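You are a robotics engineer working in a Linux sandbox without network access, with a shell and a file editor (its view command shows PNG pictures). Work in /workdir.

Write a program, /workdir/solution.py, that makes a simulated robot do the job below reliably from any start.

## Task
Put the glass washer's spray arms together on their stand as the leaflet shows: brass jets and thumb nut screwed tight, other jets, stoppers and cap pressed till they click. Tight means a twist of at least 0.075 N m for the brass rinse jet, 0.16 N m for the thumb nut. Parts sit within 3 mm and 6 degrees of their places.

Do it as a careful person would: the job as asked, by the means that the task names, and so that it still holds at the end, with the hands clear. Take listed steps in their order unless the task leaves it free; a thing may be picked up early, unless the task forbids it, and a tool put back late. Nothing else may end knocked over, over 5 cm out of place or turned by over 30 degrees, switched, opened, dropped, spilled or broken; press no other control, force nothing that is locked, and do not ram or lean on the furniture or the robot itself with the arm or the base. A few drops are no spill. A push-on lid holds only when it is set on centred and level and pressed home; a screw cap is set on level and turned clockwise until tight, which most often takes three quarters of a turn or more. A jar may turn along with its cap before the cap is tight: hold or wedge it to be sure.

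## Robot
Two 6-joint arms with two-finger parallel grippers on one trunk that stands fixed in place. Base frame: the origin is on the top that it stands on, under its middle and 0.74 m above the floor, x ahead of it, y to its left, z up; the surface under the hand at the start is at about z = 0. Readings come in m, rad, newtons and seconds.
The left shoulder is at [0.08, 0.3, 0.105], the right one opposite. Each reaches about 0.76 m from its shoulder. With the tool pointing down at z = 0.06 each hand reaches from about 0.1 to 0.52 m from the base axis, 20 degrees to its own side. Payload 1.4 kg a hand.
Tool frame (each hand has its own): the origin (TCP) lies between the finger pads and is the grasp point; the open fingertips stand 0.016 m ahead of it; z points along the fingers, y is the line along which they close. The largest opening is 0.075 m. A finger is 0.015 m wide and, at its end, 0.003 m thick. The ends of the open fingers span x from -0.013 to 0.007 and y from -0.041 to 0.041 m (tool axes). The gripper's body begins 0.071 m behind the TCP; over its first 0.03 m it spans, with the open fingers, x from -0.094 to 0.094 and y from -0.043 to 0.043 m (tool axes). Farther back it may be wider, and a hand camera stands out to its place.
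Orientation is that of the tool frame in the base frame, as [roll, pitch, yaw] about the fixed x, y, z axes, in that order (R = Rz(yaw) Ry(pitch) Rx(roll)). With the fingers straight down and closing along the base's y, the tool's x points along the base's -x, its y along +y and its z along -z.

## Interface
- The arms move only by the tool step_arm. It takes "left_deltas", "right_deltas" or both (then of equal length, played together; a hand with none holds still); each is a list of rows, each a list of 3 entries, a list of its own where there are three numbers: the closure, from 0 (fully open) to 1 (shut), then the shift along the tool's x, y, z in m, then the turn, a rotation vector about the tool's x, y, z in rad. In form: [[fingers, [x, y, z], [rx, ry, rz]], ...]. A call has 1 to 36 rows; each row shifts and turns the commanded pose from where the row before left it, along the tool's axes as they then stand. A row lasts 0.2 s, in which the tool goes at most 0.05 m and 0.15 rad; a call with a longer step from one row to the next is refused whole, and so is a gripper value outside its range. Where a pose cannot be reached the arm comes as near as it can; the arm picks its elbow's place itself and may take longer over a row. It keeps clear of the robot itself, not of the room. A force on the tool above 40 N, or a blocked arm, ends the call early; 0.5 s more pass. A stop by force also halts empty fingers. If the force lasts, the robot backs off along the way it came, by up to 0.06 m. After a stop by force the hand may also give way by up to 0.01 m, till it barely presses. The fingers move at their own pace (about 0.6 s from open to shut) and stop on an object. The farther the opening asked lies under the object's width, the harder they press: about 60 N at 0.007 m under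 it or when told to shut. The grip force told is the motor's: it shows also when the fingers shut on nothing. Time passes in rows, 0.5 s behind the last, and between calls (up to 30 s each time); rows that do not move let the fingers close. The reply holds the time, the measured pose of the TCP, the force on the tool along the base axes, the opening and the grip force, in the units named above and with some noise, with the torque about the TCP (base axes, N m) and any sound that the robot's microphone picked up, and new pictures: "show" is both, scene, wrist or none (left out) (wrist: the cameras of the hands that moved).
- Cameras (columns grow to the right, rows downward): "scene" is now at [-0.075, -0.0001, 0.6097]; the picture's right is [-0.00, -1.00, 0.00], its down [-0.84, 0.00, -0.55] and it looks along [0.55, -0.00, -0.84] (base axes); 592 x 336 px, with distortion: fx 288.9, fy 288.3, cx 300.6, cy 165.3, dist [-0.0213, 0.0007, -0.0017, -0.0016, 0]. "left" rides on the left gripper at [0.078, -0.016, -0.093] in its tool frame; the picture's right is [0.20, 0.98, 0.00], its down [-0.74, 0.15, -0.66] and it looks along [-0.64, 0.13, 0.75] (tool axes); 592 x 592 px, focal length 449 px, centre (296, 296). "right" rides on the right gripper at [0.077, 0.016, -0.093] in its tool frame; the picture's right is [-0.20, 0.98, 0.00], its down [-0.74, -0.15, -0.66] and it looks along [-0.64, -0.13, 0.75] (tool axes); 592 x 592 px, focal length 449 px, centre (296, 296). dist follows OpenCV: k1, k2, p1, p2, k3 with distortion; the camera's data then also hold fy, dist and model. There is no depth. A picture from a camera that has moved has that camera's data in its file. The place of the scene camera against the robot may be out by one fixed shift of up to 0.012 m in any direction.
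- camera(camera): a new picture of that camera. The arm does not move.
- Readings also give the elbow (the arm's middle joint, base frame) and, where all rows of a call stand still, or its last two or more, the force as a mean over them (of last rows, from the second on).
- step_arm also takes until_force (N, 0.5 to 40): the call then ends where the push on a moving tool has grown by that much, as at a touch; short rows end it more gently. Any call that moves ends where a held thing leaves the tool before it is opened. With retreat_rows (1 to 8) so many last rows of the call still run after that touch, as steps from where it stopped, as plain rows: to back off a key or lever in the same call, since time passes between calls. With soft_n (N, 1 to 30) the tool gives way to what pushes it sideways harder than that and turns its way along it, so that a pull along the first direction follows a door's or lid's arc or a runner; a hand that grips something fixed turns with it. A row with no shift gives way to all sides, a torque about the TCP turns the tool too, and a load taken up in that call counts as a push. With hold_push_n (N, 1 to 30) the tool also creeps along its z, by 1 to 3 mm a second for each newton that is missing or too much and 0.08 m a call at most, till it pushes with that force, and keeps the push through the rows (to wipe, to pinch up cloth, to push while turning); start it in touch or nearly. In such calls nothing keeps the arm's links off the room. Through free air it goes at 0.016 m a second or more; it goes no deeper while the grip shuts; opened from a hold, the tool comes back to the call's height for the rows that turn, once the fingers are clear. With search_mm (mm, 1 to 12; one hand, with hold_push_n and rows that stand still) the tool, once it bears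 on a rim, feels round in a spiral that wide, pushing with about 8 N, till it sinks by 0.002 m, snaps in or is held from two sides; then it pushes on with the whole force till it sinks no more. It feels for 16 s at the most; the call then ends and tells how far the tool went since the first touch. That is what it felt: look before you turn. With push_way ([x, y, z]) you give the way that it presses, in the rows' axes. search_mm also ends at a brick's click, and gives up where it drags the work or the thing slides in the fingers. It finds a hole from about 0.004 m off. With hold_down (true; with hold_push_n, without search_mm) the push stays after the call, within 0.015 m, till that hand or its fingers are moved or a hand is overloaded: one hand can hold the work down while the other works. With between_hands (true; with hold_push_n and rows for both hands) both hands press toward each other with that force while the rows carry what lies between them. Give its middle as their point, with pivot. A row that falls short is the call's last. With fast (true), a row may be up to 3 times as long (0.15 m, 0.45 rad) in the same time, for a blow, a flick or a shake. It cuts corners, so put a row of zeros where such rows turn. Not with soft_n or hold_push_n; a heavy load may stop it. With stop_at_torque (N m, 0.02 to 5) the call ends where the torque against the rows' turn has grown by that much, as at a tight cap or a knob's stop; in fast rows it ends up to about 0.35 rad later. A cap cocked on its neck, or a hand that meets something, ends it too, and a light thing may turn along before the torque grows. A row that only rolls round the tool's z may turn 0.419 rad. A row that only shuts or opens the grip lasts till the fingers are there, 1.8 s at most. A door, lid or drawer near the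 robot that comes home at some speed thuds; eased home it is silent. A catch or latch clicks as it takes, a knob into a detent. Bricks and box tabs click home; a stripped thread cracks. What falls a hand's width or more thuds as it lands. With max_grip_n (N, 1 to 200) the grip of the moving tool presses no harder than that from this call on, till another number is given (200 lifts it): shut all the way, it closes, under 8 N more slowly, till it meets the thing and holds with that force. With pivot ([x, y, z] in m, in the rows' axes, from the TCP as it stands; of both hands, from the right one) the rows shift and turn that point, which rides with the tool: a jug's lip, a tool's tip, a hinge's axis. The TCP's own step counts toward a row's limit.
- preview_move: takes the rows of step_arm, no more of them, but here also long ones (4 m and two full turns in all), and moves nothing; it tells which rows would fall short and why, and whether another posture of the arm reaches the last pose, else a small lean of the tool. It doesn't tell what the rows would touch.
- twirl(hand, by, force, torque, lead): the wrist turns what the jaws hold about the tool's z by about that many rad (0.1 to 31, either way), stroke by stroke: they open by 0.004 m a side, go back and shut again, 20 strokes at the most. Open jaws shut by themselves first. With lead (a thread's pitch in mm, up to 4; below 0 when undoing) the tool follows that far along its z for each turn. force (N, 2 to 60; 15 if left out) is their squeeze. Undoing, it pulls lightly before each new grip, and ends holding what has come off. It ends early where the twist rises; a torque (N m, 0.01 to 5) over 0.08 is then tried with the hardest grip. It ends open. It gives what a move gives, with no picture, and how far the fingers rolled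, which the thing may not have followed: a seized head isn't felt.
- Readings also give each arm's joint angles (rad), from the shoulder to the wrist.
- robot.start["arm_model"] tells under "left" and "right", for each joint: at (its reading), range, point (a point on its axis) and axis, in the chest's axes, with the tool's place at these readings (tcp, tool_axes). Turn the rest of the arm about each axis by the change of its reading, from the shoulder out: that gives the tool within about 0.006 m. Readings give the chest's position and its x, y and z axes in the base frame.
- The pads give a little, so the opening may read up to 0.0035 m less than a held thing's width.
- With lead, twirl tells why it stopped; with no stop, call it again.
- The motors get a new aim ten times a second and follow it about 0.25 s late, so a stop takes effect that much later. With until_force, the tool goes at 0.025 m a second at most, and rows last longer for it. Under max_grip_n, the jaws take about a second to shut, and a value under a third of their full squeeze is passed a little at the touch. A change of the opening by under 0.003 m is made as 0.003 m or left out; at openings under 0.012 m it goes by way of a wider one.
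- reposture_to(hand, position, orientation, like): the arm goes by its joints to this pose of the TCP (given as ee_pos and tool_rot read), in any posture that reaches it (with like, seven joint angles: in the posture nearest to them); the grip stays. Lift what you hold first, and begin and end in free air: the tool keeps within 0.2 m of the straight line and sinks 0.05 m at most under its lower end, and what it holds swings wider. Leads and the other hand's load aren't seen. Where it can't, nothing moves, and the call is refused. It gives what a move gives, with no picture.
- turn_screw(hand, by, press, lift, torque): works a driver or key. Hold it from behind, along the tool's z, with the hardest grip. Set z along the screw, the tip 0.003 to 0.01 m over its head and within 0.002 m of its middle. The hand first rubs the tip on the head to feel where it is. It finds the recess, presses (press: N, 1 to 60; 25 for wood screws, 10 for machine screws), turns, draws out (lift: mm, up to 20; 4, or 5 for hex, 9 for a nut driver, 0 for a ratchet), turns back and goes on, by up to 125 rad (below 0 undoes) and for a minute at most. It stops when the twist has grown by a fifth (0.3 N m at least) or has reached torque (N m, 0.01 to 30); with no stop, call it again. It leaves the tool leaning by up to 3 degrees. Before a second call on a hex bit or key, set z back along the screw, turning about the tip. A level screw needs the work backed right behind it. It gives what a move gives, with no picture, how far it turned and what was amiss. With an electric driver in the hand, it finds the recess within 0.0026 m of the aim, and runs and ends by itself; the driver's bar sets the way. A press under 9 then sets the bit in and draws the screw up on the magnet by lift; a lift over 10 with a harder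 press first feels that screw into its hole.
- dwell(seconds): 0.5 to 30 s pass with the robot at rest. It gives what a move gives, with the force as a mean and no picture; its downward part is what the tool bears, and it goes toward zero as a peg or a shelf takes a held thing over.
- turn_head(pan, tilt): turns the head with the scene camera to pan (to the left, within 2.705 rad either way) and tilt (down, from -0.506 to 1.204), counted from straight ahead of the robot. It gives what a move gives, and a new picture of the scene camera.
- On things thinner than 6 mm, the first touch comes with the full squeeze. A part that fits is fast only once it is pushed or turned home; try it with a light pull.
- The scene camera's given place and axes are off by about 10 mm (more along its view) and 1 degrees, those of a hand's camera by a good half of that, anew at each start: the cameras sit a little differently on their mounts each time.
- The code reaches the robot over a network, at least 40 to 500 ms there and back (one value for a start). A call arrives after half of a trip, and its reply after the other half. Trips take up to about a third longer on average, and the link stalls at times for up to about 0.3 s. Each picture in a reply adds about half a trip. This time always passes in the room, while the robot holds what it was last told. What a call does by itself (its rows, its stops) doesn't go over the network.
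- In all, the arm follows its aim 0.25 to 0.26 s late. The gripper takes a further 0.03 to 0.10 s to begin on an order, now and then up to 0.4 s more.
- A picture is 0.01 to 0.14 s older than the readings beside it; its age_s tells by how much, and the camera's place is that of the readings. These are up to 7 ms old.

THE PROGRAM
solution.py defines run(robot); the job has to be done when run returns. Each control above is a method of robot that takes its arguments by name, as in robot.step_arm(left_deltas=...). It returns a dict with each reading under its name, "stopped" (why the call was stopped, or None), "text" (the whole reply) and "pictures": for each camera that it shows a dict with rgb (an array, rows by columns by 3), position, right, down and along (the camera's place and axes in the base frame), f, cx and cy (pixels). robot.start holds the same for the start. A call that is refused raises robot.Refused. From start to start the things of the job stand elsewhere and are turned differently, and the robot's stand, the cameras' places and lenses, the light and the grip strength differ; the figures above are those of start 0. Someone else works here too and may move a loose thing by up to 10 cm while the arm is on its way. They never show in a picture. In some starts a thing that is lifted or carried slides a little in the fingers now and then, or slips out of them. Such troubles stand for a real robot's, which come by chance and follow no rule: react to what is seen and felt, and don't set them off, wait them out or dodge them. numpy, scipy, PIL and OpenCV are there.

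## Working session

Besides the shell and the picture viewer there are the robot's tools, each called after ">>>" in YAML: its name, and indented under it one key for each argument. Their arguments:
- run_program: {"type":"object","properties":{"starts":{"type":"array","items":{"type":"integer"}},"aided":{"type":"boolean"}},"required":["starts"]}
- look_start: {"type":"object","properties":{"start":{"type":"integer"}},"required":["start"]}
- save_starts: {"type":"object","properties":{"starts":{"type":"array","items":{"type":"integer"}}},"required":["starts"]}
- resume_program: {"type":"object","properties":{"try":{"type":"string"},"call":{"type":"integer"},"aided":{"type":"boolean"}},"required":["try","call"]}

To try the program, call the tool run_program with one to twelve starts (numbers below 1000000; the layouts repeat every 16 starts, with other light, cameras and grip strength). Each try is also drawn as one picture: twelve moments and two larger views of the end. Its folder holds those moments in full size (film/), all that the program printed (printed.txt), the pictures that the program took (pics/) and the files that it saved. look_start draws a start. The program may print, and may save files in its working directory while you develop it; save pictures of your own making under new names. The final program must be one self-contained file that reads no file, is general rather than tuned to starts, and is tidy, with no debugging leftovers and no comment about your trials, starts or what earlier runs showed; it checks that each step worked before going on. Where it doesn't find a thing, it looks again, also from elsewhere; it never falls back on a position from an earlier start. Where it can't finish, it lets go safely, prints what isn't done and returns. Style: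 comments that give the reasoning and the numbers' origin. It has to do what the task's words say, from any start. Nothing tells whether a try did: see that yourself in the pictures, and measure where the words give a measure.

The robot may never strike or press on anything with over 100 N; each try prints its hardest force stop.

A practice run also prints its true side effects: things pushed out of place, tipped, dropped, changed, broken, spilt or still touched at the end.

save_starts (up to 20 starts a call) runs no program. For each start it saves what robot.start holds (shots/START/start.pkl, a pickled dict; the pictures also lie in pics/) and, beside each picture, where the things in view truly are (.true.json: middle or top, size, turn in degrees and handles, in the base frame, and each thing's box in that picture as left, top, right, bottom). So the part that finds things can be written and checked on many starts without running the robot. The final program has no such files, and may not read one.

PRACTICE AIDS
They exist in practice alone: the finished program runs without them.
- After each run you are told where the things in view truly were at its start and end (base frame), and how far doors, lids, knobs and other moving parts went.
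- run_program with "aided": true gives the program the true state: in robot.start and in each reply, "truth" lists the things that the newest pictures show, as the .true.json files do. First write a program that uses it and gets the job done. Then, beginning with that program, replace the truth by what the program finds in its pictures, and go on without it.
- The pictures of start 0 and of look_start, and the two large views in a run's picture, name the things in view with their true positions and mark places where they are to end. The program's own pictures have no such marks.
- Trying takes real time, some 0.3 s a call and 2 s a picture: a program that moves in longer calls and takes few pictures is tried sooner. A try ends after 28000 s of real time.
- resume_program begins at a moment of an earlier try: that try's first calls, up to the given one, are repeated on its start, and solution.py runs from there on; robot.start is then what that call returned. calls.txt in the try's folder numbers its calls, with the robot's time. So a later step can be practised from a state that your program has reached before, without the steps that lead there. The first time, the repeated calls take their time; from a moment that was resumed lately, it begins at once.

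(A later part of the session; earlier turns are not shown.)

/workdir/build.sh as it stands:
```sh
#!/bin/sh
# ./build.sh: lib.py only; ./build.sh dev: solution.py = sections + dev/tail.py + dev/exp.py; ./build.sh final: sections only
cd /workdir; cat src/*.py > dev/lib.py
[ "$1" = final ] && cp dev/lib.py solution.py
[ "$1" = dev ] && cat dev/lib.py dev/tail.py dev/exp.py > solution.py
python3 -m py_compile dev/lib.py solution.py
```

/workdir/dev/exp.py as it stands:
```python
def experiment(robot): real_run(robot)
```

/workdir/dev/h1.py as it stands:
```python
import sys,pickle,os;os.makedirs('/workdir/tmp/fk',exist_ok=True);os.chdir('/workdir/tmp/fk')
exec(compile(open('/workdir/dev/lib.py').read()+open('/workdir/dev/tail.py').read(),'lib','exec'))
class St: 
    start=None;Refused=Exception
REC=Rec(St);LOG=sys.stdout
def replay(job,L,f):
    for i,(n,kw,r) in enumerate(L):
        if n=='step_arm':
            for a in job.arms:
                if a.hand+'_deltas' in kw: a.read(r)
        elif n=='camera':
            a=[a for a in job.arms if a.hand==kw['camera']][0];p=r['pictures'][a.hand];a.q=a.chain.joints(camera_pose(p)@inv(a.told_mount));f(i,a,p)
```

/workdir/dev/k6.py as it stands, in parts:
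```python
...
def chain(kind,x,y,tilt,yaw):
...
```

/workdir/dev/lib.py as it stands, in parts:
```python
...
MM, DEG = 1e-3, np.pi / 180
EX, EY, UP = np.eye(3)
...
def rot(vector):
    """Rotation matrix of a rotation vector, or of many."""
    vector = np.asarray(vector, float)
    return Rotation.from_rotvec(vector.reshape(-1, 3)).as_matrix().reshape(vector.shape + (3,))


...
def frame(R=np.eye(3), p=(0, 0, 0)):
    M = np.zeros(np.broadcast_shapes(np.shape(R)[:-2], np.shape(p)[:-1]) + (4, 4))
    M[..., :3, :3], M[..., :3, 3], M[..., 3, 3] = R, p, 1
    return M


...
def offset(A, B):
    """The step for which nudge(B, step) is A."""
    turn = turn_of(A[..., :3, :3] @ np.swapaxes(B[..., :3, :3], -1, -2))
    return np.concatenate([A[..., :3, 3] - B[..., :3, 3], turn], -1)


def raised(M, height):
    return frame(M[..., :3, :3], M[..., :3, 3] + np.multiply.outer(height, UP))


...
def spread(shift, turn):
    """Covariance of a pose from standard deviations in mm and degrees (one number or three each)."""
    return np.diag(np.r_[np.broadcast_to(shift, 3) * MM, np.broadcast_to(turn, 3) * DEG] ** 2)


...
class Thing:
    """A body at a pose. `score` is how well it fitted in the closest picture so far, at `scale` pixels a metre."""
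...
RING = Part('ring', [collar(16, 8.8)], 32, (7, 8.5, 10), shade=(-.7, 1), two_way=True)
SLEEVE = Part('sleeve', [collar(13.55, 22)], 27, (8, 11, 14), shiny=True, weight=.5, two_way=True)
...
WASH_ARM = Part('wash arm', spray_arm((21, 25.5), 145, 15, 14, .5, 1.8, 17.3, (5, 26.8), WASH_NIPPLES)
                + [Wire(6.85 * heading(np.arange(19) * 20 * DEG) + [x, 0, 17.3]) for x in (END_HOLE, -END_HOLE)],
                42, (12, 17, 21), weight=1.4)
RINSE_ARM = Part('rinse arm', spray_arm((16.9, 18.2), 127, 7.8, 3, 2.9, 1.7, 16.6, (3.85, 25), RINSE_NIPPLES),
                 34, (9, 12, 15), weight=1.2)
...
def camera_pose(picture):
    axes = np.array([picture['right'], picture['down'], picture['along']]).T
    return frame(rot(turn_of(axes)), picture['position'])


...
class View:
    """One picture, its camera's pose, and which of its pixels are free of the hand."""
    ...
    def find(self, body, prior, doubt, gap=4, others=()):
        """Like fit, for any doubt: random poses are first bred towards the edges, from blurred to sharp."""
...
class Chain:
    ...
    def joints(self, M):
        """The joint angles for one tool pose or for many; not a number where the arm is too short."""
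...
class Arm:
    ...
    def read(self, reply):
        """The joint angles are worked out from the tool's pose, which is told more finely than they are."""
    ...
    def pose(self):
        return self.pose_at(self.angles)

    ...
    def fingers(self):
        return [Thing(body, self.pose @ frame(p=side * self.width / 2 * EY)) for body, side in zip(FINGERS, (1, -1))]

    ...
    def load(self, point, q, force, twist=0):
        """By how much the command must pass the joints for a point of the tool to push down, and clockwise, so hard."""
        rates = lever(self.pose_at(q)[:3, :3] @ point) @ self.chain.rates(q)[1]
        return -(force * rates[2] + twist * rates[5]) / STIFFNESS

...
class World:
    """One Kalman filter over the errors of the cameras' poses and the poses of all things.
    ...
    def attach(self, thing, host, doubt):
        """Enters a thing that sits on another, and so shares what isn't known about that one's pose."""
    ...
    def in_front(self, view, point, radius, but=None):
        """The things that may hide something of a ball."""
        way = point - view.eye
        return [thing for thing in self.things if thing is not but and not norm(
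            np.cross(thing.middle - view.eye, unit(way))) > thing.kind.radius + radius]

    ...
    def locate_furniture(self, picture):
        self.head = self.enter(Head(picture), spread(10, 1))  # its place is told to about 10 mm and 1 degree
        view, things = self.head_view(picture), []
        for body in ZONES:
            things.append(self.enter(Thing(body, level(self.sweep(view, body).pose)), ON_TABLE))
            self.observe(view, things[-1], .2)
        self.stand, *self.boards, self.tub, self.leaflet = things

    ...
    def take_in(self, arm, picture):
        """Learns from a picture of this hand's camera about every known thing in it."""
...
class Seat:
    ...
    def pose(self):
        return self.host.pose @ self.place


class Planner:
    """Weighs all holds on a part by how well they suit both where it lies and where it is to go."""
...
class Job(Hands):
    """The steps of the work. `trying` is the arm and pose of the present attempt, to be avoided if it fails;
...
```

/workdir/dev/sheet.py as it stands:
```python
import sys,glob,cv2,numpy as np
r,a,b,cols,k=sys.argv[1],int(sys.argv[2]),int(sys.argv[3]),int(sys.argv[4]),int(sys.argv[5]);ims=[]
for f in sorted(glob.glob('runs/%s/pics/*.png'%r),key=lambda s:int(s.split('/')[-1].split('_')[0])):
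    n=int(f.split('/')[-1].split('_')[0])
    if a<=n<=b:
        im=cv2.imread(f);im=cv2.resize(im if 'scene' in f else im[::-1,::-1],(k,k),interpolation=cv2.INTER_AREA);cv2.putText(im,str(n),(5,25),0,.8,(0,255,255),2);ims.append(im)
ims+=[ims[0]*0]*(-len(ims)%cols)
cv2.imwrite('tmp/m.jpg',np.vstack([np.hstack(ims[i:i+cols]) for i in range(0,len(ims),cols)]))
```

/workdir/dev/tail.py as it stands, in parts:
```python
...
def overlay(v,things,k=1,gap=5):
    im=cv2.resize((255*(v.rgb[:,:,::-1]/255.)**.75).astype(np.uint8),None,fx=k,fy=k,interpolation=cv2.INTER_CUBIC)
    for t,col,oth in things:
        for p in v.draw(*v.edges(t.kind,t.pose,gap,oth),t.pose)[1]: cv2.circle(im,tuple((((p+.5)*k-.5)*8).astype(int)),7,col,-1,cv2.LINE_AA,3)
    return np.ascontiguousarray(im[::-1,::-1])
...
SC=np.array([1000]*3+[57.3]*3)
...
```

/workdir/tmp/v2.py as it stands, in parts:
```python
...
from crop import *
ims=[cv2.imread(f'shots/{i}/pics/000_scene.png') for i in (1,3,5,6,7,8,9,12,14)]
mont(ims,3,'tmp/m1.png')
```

>>> run_program:
  starts: [120,113,114,117]
  aided: false

```text
start 120: the program ran to its end; ended at 1354 s after 256 calls; force stops 0; side effects: none; picture: runs/042_start120/film.png
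truly, at the start (base frame, m): spray arm stand middle [0.34, -0.123, 0.074], turned 90.0 degrees; bearing ring middle [0.216, 0.222, 0.013], turned 75.0 degrees; bearing ring middle [0.315, 0.112, 0.013], turned 163.0 degrees; bearing ring middle [0.303, 0.162, 0.013], turned -98.0 degrees; spacer sleeve middle [0.406, 0.344, 0.016], turned 103.0 degrees; wash arm middle [0.325, 0.285, 0.032], turned 0.0 degrees; rinse arm middle [0.325, 0.195, 0.031], turned -90.0 degrees; drive jet middle [0.389, -0.352, 0.017], turned -61.0 degrees; wash jet middle [0.415, -0.534, 0.017], turned -44.0 degrees; wash jet middle [0.201, -0.455, 0.017], turned -85.0 degrees; wash jet middle [0.333, -0.36, 0.017], turned -54.0 degrees; wash jet middle [0.273, -0.44, 0.017], turned 179.0 degrees; drive jet middle [0.27, -0.402, 0.017], turned 66.0 degrees; end stopper middle [0.128, -0.568, 0.011], turned -63.0 degrees; end stopper middle [0.196, -0.498, 0.019], turned -131.0 degrees; brass rinse jet middle [0.349, -0.414, 0.017], turned 3.0 degrees
truly, at the end (base frame, m): spray arm stand middle [0.34, -0.123, 0.074], turned 90.0 degrees; bearing ring middle [0.217, 0.221, 0.013], turned 75.0 degrees; bearing ring middle [0.34, -0.123, 0.035], turned 131.0 degrees; bearing ring middle [0.304, 0.162, 0.013], turned -97.0 degrees; spacer sleeve middle [0.406, 0.344, 0.016], turned 103.0 degrees; wash arm middle [0.379, 0.257, 0.029], turned -18.0 degrees; rinse arm middle [0.326, 0.195, 0.031], turned -90.0 degrees; drive jet middle [0.389, -0.352, 0.017], turned -61.0 degrees; wash jet middle [0.415, -0.534, 0.017], turned -44.0 degrees; wash jet middle [0.201, -0.455, 0.017], turned -85.0 degrees; wash jet middle [0.333, -0.36, 0.017], turned -54.0 degrees; wash jet middle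 [0.273, -0.44, 0.017], turned 179.0 degrees; drive jet middle [0.27, -0.402, 0.017], turned 66.0 degrees; end stopper middle [0.128, -0.568, 0.011], turned -63.0 degrees; end stopper middle [0.196, -0.498, 0.019], turned -131.0 degrees; brass rinse jet middle [0.349, -0.414, 0.017], turned 3.0 degrees
Trying again: stopped in row 7 (left hand): the held thing left the tool; the commanded pose is now the measured one
Trying again: no wash arm is to be seen
Trying again: no wash arm is to be seen
Not finished: no wash arm is to be seen. Not in place: 2 ring, 1 wash arm, 1 sleeve, 1 rinse arm, 4 blue jet, 2 orange jet, 2 stopper, 4 brass jet, 1 thumb nut, 1 red cap.

start 113: the program ran to its end; ended at 2063 s after 754 calls; force stops 0; side effects: none; picture: runs/042_start113/film.png
truly, at the start (base frame, m): spray arm stand middle [0.325, -0.105, 0.074], turned -90.0 degrees; bearing ring middle [0.163, 0.251, 0.009], turned -49.0 degrees; bearing ring middle [0.278, 0.134, 0.013], turned 36.0 degrees; bearing ring middle [0.275, 0.078, 0.005], turned -161.0 degrees; spacer sleeve middle [0.434, 0.199, 0.019], turned -104.0 degrees; wash arm middle [0.325, 0.335, 0.032], turned 0.0 degrees; rinse arm middle [0.325, 0.245, 0.031], turned -90.0 degrees; drive jet middle [0.443, -0.408, 0.017], turned 12.0 degrees; wash jet middle [0.309, -0.525, 0.017], turned 160.0 degrees; wash jet middle [0.426, -0.323, 0.017], turned -42.0 degrees; wash jet middle [0.361, -0.464, 0.017], turned -43.0 degrees; wash jet middle [0.243, -0.31, 0.017], turned -74.0 degrees; drive jet middle [0.25, -0.39, 0.017], turned 109.0 degrees; end stopper middle [0.185, -0.308, 0.019], turned -105.0 degrees; end stopper middle [0.468, -0.337, 0.019], turned -32.0 degrees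; brass rinse jet middle [0.329, -0.348, 0.017], turned -40.0 degrees
truly, at the end (base frame, m): spray arm stand middle [0.325, -0.105, 0.074], turned -90.0 degrees; bearing ring middle [0.325, -0.105, 0.119], turned -2.0 degrees; wash arm middle [0.325, -0.106, 0.053], turned -90.0 degrees; rinse arm middle [0.326, -0.105, 0.109], turned -90.0 degrees; drive jet middle [0.326, -0.21, 0.066], turned -144.0 degrees; wash jet middle [0.325, -0.054, 0.066], turned 3.0 degrees; wash jet middle [0.326, -0.184, 0.066], turned 153.0 degrees; wash jet middle [0.325, -0.158, 0.066], turned -69.0 degrees; wash jet middle [0.324, -0.028, 0.066], turned 56.0 degrees; drive jet middle [0.324, -0.002, 0.066], turned -62.0 degrees; end stopper middle [0.324, 0.024, 0.059], turned 113.0 degrees; end stopper middle [0.326, -0.236, 0.059], turned 120.0 degrees; brass rinse jet middle [0.268, -0.105, 0.121], turned -173.0 degrees; brass rinse jet middle [0.214, -0.104, 0.121], turned 14.0 degrees; brass rinse jet middle [0.384, -0.105, 0.121], turned 30.0 degrees; brass rinse jet middle [0.438, -0.106, 0.121], turned -30.0 degrees
Trying again: no sleeve shows there
Trying again: no sleeve shows there
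Trying again: no ring shows there
All parts are in place, clicked in or screwed tight.

start 114: the program ran to its end; ended at 2461 s after 705 calls; force stops 0; side effects: none; picture: runs/042_start114/film.png
truly, at the start (base frame, m): spray arm stand middle [0.328, -0.103, 0.074], turned -91.0 degrees; bearing ring middle [0.342, 0.301, 0.013], turned 89.0 degrees; bearing ring middle [0.357, 0.125, 0.011], turned -169.0 degrees; bearing ring middle [0.26, 0.085, 0.005], turned -83.0 degrees; spacer sleeve middle [0.456, 0.149, 0.019], turned 3.0 degrees; wash arm middle [0.336, 0.341, 0.032], turned -3.0 degrees; rinse arm middle [0.331, 0.251, 0.031], turned -93.0 degrees; drive jet middle [0.408, -0.341, 0.017], turned 53.0 degrees; wash jet middle [0.289, -0.318, 0.017], turned -17.0 degrees; wash jet middle [0.328, -0.318, 0.017], turned 109.0 degrees; drive jet middle [0.365, -0.43, 0.017], turned -90.0 degrees; end stopper middle [0.197, -0.299, 0.019], turned 9.0 degrees; brass rinse jet middle [0.364, -0.377, 0.017], turned 71.0 degrees; brass rinse jet middle [0.278, -0.381, 0.017], turned -31.0 degrees; brass rinse jet middle [0.322, -0.403, 0.017], turned -98.0 degrees; brass rinse jet middle [0.461, -0.329, 0.017], turned 83.0 degrees
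truly, at the end (base frame, m): spray arm stand middle [0.328, -0.103, 0.074], turned -91.0 degrees; bearing ring middle [0.328, -0.104, 0.035], turned -84.0 degrees; bearing ring middle [0.328, -0.103, 0.092], turned -82.0 degrees; bearing ring middle [0.26, 0.085, 0.005], turned -83.0 degrees; spacer sleeve middle [0.328, -0.103, 0.076], turned -59.0 degrees; wash arm middle [0.328, -0.103, 0.053], turned -90.0 degrees; rinse arm middle [0.328, -0.104, 0.109], turned -59.0 degrees; drive jet middle [0.327, -0.207, 0.066], turned -88.0 degrees; wash jet middle [0.328, -0.181, 0.066], turned -153.0 degrees; wash jet middle [0.329, -0.025, 0.066], turned 45.0 degrees; wash jet middle [0.329, -0.051, 0.066], turned 140.0 degrees; wash jet middle [0.328, -0.155, 0.066], turned -28.0 degrees; drive jet middle [0.329, 0.001, 0.066], turned 70.0 degrees; end stopper middle [0.329, 0.027, 0.059], turned -18.0 degrees; end stopper middle [0.327, -0.233, 0.059], turned 167.0 degrees; brass rinse jet middle [0.364, -0.377, 0.017], turned 71.0 degrees
 shows there
Trying again: no ring shows there
Trying again: the brass jet does not go on
Trying again: the fingers missed the brass jet
Trying again: the fingers missed the brass jet
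Trying again: the fingers missed the brass jet
Trying again: the fingers missed the brass jet
Trying again: the fingers missed the brass jet
Trying again: the fingers missed the brass jet
Trying again: the fingers missed the brass jet
Trying again: the fingers missed the brass jet
Trying again: the fingers missed the brass jet
Trying again: the fingers missed the brass jet
Trying again: the fingers missed the brass jet
Trying again: the fingers missed the brass jet
Trying again: the fingers missed the brass jet
Trying again: the fingers missed the brass jet
Trying again: the fingers missed the brass jet
Trying again: the fingers missed the brass jet
Trying again: the fingers missed the brass jet
Trying again: the fingers missed the brass jet
Trying again: the fingers missed the brass jet
Trying again: the fingers missed the brass jet
Trying again: the fingers missed the brass jet
Trying again: the fingers missed the brass jet
Trying again: the fingers missed the brass jet
Trying again: the fingers missed the brass jet
Trying again: the fingers missed the brass jet
Trying again: the fingers missed the brass jet
Trying again: the fingers missed the brass jet
Trying again: the fingers missed the brass jet
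Trying again: the fingers missed the brass jet
Trying again: the fingers missed the brass jet
Trying again: the fingers missed the brass jet
Trying again: the fingers missed the brass jet
Trying again: the fingers missed the brass jet
Trying again: the fingers missed the brass jet
Trying again: the fingers missed the brass jet
Trying again: the fingers missed the brass jet
Trying again: the fingers missed the brass jet
Trying again: the fingers missed the brass jet
Trying again: the fingers missed the brass jet
Trying again: the fingers missed the brass jet
Trying again: the fingers missed the brass jet
Trying again: the fingers missed the brass jet
Trying again: the fingers missed the brass jet
Trying again: the fingers missed the brass jet
Trying again: the fingers missed the brass jet
Trying again: the fingers missed the brass jet
Trying again: the fingers missed the brass jet
Trying again: the fingers missed the brass jet
Trying again: the fingers missed the brass jet
Not finished: the fingers missed the brass jet. Not in place: 1 ring, 4 brass jet, 1 thumb nut, 1 red cap.

start 117: the program ran to its end; ended at 2288 s after 816 calls; force stops 0; side effects: none; picture: runs/042_start117/film.png
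truly, at the start (base frame, m): spray arm stand middle [0.325, -0.105, 0.074], turned -90.0 degrees; bearing ring middle [0.194, 0.293, 0.013], turned 86.0 degrees; bearing ring middle [0.294, 0.082, 0.005], turned 35.0 degrees; bearing ring middle [0.29, 0.201, 0.013], turned -29.0 degrees; spacer sleeve middle [0.339, 0.372, 0.019], turned 8.0 degrees; wash arm middle [0.37, 0.279, 0.022], turned 176.0 degrees; rinse arm middle [0.261, 0.164, 0.024], turned -72.0 degrees; drive jet middle [0.257, -0.279, 0.017], turned -115.0 degrees; wash jet middle [0.399, -0.508, 0.017], turned -137.0 degrees; wash jet middle [0.365, -0.31, 0.017], turned -90.0 degrees; wash jet middle [0.34, -0.434, 0.017], turned -2.0 degrees; drive jet middle [0.269, -0.435, 0.017], turned 122.0 degrees; end stopper middle [0.461, -0.469, 0.019], turned 166.0 degrees; end stopper middle [0.311, -0.278, 0.019], turned -28.0 degrees; brass rinse jet middle [0.299, -0.331, 0.017], turned -90.0 degrees; brass rinse jet middle [0.247, -0.351, 0.017], turned 174.0 degrees
truly, at the end (base frame, m): spray arm stand middle [0.325, -0.105, 0.074], turned -90.0 degrees; bearing ring middle [0.325, -0.105, 0.119], turned -36.0 degrees; bearing ring middle [0.325, -0.105, 0.092], turned 134.0 degrees; spacer sleeve middle [0.325, -0.106, 0.076], turned -142.0 degrees; wash arm middle [0.325, -0.106, 0.053], turned 90.0 degrees; rinse arm middle [0.325, -0.105, 0.109], turned -90.0 degrees; drive jet middle [0.325, -0.21, 0.066], turned 93.0 degrees; wash jet middle [0.325, -0.158, 0.066], turned 73.0 degrees; wash jet middle [0.325, -0.184, 0.066], turned 109.0 degrees; wash jet middle [0.325, -0.054, 0.066], turned 31.0 degrees; wash jet middle [0.325, -0.028, 0.066], turned -156.0 degrees; drive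 jet middle [0.325, -0.002, 0.066], turned -82.0 degrees; end stopper middle [0.325, 0.024, 0.059], turned 47.0 degrees; end stopper middle [0.325, -0.236, 0.059], turned 128.0 degrees; brass rinse jet middle [0.267, -0.105, 0.121], turned -76.0 degrees; brass rinse jet middle [0.383, -0.105, 0.121], turned 180.0 degrees
Trying again: no ring shows there
Trying again: the stopper does not go on
Trying again: no sleeve shows there
Trying again: stopped in row 7 (right hand): the held thing left the tool; the commanded pose is now the measured one
Trying again: the ring misses the spindle
Trying again: the ring misses the spindle
All parts are in place, clicked in or screwed tight.
```

```bash
cd /workdir; ls runs | cut -d_ -f1 | sort | uniq -c | awk '$1>3' | tr '\n' ' '; python3 dev/sheet.py 042_start120 25 75 6 320; cp tmp/m.jpg tmp/m1.jpg; cat runs/042_start114/printed.txt | head -12; ls runs/042_start114/pics | grep png | tr '\n' ' ' | sed 's/_right.png/r/g; s/_left.png/l/g; s/_scene.png/s/g'
```

```text
Trying again: no sleeve shows there
Trying again: no ring shows there
Trying again: the brass jet does not go on
Trying again: the fingers missed the brass jet
Trying again: the fingers missed the brass jet
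Trying again: the fingers missed the brass jet
Trying again: the fingers missed the brass jet
Trying again: the fingers missed the brass jet
Trying again: the fingers missed the brass jet
Trying again: the fingers missed the brass jet
Trying again: the fingers missed the brass jet
Trying again: the fingers missed the brass jet
000l 000r 000s 004s 007l 009l 013l 018r 021r 023r 027s 030l 033l 040l 050l 053l 060l 063l 069l 076l 079l 085l 089r 095r 099r 106r 108r 115r 118r 120r 126r 129r 136r 141r 148r 150r 156r 158r 160r 167r 169r 176r 179r 187r 189r 195r 199r 206r 208r 216r 218r 224r 236r 239r 245r 250r 256r 258r 259r 263l 268l 279l 282l 287l 291r 292r 296l 301l 308l 310l 315l 320l 322l 329l 332s 335l 344l 350l 353r 359r 363r 369r 372r 377r 379r 386r 388r 393r 396r 401r 403r 408r 410r 416r 418r 423r 425r 430r 432r 436r 438r 442r 445r 449r 451r 455r 457r 462r 464r 469r 471r 475r 478r 482r 484r 490r 492r 496r 500l 508l 511r 517r 521l 528l 532r 539r 542r 547r 549r 553r 555r 561r 565l 570l 574r 578r 580r 584r 587r 592r 594r 599r 602l 609l 614r 618r 620r 626r 628r 632r 634r 640r 643l 651l 655r 660r 662r 668r 670r 675r 677r 683r 685r 691r 695l 702l 706r 712r 714r 720r 722r 727r 730r 736r 738r 743r 745r 753r 756l 761l 766r 
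```

View /workdir/tmp/m1.jpg

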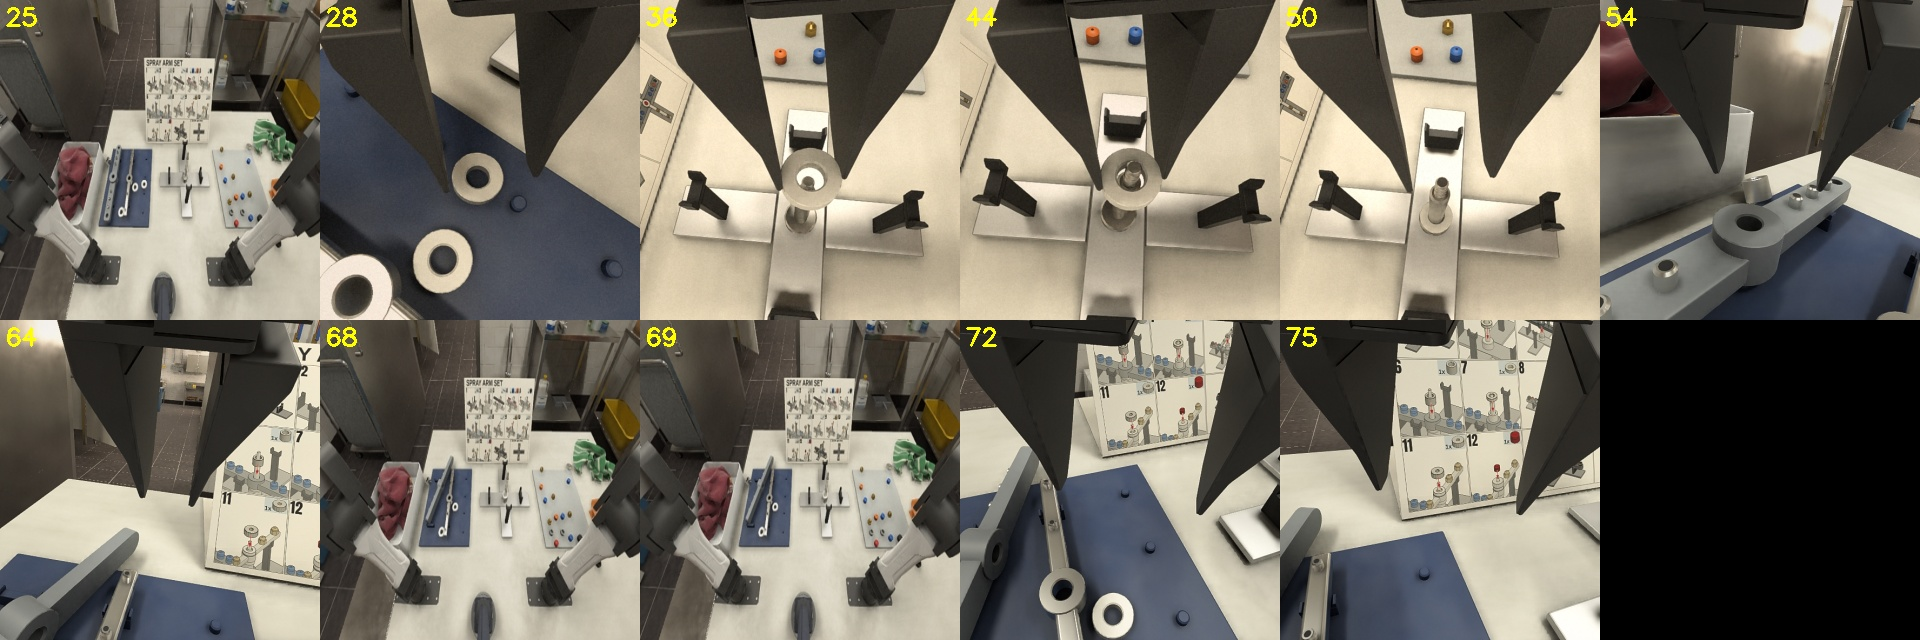

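```bash
cd /workdir; python3 dev/sheet.py 042_start114 329 386 6 320; cp tmp/m.jpg tmp/m2.jpg; for r in 009 010; do for d in runs/${r}_*; do echo -n "$(stat -c %y $d/film.png | cut -c12-19) "; done; echo; done; ls runs/009_start*/ -d | head -1 | xargs -I{} ls -la --time-style=full-iso {}
```

```text
00:00:00 00:00:00 00:00:00 00:00:00 00:00:00 00:00:00 00:00:00 00:00:00 00:00:00 00:00:00 00:00:00 00:00:00 
00:00:00 00:00:00 00:00:00 00:00:00 00:00:00 00:00:00 00:00:00 00:00:00 
total 9440
drwxr-xr-x  4 agent agent    4096 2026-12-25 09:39:21.557870744 +0000 .
drwxr-xr-x 94 agent agent    4096 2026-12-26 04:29:28.601870744 +0000 ..
-rw-r--r--  1 agent agent     215 1970-01-01 00:00:00.000000000 +0000 calls.txt
drwxr-xr-x  2 agent agent    4096 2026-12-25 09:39:21.545870744 +0000 film
-rw-r--r--  1 agent agent 1043624 1970-01-01 00:00:00.000000000 +0000 film.png
-rw-r--r--  1 agent agent 8590375 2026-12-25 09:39:14.669870744 +0000 log.pkl
drwxr-xr-x  2 agent agent    4096 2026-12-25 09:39:14.621581109 +0000 pics
-rw-r--r--  1 agent agent     558 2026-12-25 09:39:14.673870744 +0000 printed.txt
-rw-r--r--  1 agent agent    2384 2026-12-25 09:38:50.820336229 +0000 solution.py
```

View /workdir/tmp/m2.jpg

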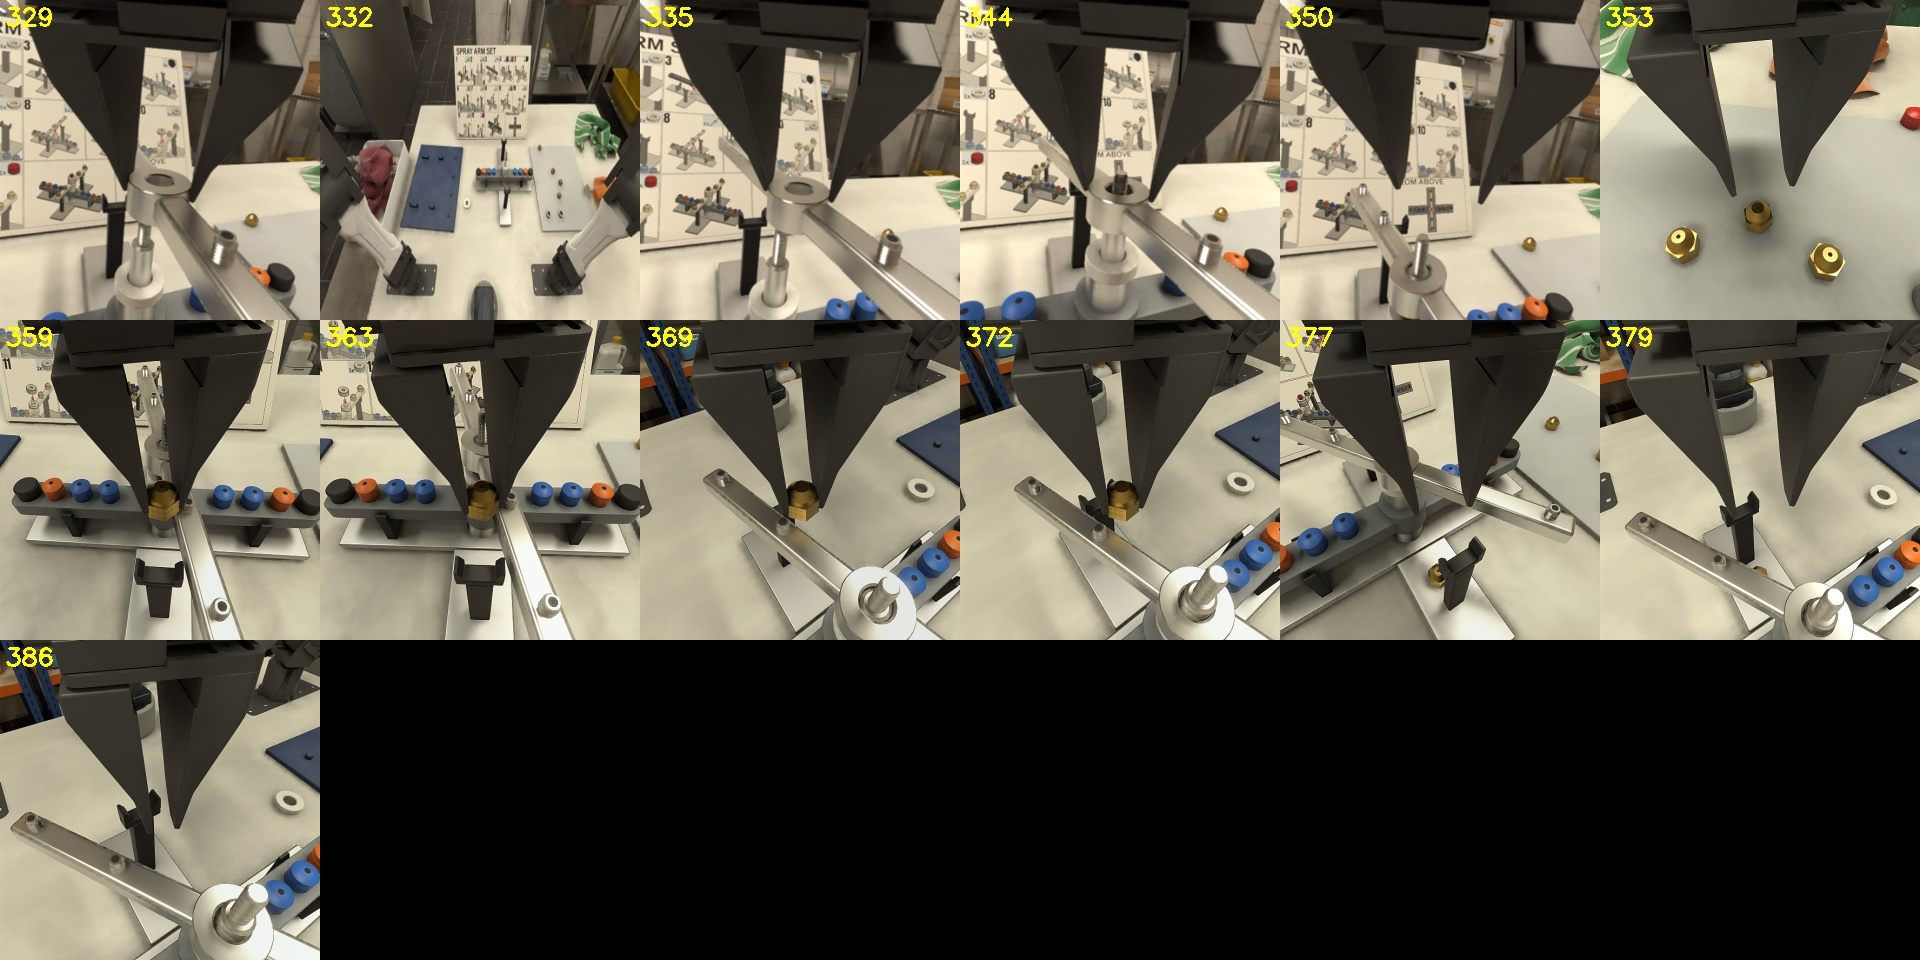

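>>> save_starts:
  starts: [114,120]

```text
shots/114: start.pkl, pics/000_scene.true.json, pics/000_right.true.json, pics/000_left.true.json
shots/120: start.pkl, pics/000_scene.true.json, pics/000_right.true.json, pics/000_left.true.json
```

```bash
cd /workdir; for r in runs/03[458]_start*; do sed -E 's/ +/ /g; s/ c[0-9]+\]/]/' $r/log.txt | awk '/plan rinse arm/{f=1} /plan brass/{f=0} f&&/(arrived.*rise|placed|higher|HELD)/' | sed -E 's/.*HELD ([0-9.]+).*/H\1/; s/.*rise/rise/; s/^\[[^]]*\] //' | tr '\n' ' ' | cut -c1-200; echo; done
cat > dev/h2.py <<'E'
exec(open('/workdir/dev/h1.py').read())
import json,glob
def setup(run,start):
    global D;D='/workdir/runs/%s_start%d/pics/'%(run,start)
    St.start=REC.start=pickle.load(open('/workdir/shots/%d/start.pkl'%start,'rb'))
    job=Job(REC);job.world=w=World(job.arms);w.locate_furniture(pic(4));job.planner=Planner(w);return job,w
def pic(n):
    f=glob.glob(D+'%03d_*.png'%n)[0][:-4];p=json.load(open(f+'.json'));p['rgb']=cv2.imread(f+'.png')[:,:,::-1].copy();return p
def see(job,n,width):
    a=job.arms[int(bool(glob.glob(D+'%03d_left.png'%n)))];p=pic(n);a.q=a.chain.joints(camera_pose(p)@inv(a.told_mount));a.width=width
    return a,job.world.take_in(a,p)
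E
cat > dev/k53.py <<'E'
exec(open('/workdir/dev/h2.py').read())
job,w=setup('042',114)
for n in 7,9,13,18,21,23: a,v=see(job,n,.075)
st=w.stand
def put(kind,z,turn=0): return w.attach(Thing(kind,st.pose@frame(rot(turn*UP),(0,0,z*MM))),st,spread((.3,.3,1),(.4,.4,.6)))
put(RING,26.8);put(WASH_ARM,37.8);put(SLEEVE,63);put(RING,85.8)
a,v=see(job,320,.042)
seat=st.pose@frame(rot(np.pi/2*UP),(0,0,.0943));ims=[]
for n,h in (329,65.7),(335,65.7),(344,32):
    a,v=see(job,n,.033);v=View(pic(n));v.pose=a.camera
    fits=[v.find(RINSE_ARM,raised(seat@frame(rot(y*DEG*UP)),h*MM),spread(3,(2,2,2)),5,a.fingers()) for y in (-12,-8,-4,0,4,8,12)]
    f=max(fits,key=lambda f:f.score);print(n,'%.2f'%f.score,offset(f.pose,seat)*SC,[round(f.score,2) for f in fits],a.pose[:3,2]);ims.append(overlay(v,[(Thing(RINSE_ARM,f.pose),(0,255,0),a.fingers())]))
a,v=see(job,350,.0426)
for y in range(-20,21,5):
    fs=[v.find(RINSE_ARM,raised(seat@frame(rot(y*DEG*UP)),h*MM),spread((.7,.7,2),2),4,w.in_front(v,seat[:3,3],.13)) for h in (0,5,10)]
    print(y,[('%.2f'%f.score,(offset(f.pose,seat)*SC)[[2,5]].round(1)) for f in fs])
ims.append(overlay(v,[(Thing(RINSE_ARM,seat),(0,255,0),a.fingers())]));cv2.imwrite('/workdir/tmp/m.jpg',np.hstack(ims))
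pickle.dump(None,open('x','wb'))
E
./build.sh; time python3 dev/k53.py
```

```text
rise 0 H0.54 H0.54 placed z 95.2 0.59 higher 1.7 0.59 

rise 0 H0.38 H0.50 placed z 95.3 0.55 higher 1.8 0.55 

rise 0 H0.41 H0.47 placed z 95.5 0.54 higher 1.8 0.55 

rise 0 H0.48 H0.53 placed z 95.0 0.58 higher 1.7 0.58 

rise 10 H0.57 H0.56 H0.55 H0.55 placed z 94.6 0.63 higher 1.3 0.66 


rise 0 H0.54 H0.52 H0.51 placed z 95.7 0.59 higher 2.3 0.59 

rise 0 H0.31 H0.39 placed z 95.5 0.53 higher 2.4 0.51 

rise 0 H0.47 H0.49 H0.50 placed z 95.1 0.50 higher 2.2 0.50 

rise 0 H0.32 H0.27 placed z 94.3 0.14 higher 11.0 0.58 rise 0 H0.59 H0.57 placed z 95.4 0.59 higher 2.5 0.57 

rise 0 H0.49 H0.50 placed z 94.8 0.61 higher 1.3 0.61 

rise 0 H0.43 H0.46 H0.46 placed z 95.4 0.65 higher 1.7 0.66 

329 0.52 [-3.62 -3.48 56.57  1.41  2.39  0.21] [np.float64(0.18), np.float64(0.51), np.float64(0.52), np.float64(0.47), np.float64(0.51), np.float64(0.48), np.float64(0.3)] [ 0.4  -0.25 -0.88]
335 0.52 [-3.7  -4.32 63.59 -0.65  1.79 12.89] [np.float64(0.15), np.float64(0.18), np.float64(0.18), np.float64(0.26), np.float64(0.32), np.float64(0.52), np.float64(0.52)] [ 0.44 -0.28 -0.86]
344 0.46 [-1.38  2.26 28.5  -0.38  1.73 13.3 ] [np.float64(0.16), np.float64(0.21), np.float64(0.24), np.float64(0.25), np.float64(0.27), np.float64(0.45), np.float64(0.46)] [ 0.44 -0.26 -0.86]
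-20 [('0.13', array([  1.6, -16.2])), ('0.29', array([ 11. , -15.1])), ('0.34', array([ 11.9, -14.9]))]
-15 [('0.13', array([  1.8, -15.7])), ('0.32', array([ 11.3, -14.8])), ('0.34', array([ 11.9, -14.8]))]
-10 [('0.14', array([  2.3, -15.3])), ('0.32', array([ 11.3, -14.6])), ('0.33', array([ 11.9, -14.6]))]
-5 [('0.13', array([ 1.4, -3.8])), ('0.26', array([11., -5.])), ('0.23', array([11.8, -2.3]))]
0 [('0.10', array([-1.1,  4.8])), ('0.22', array([11.1, -1.8])), ('0.24', array([11.8,  2.1]))]
5 [('0.10', array([-0.7,  6.1])), ('0.21', array([11.1,  4. ])), ('0.23', array([11.8,  2.7]))]
10 [('0.28', array([ 7.9, 12.7])), ('0.44', array([11.3, 14. ])), ('0.47', array([12., 14.]))]
15 [('0.21', array([ 5., 14.])), ('0.45', array([11.2, 14.2])), ('0.47', array([11.9, 14.1]))]
20 [('0.11', array([ 3.6, 21.1])), ('0.43', array([11. , 14.4])), ('0.45', array([11.8, 14.3]))]
real	0m23.792s
user	0m23.023s
sys	0m2.585s
```

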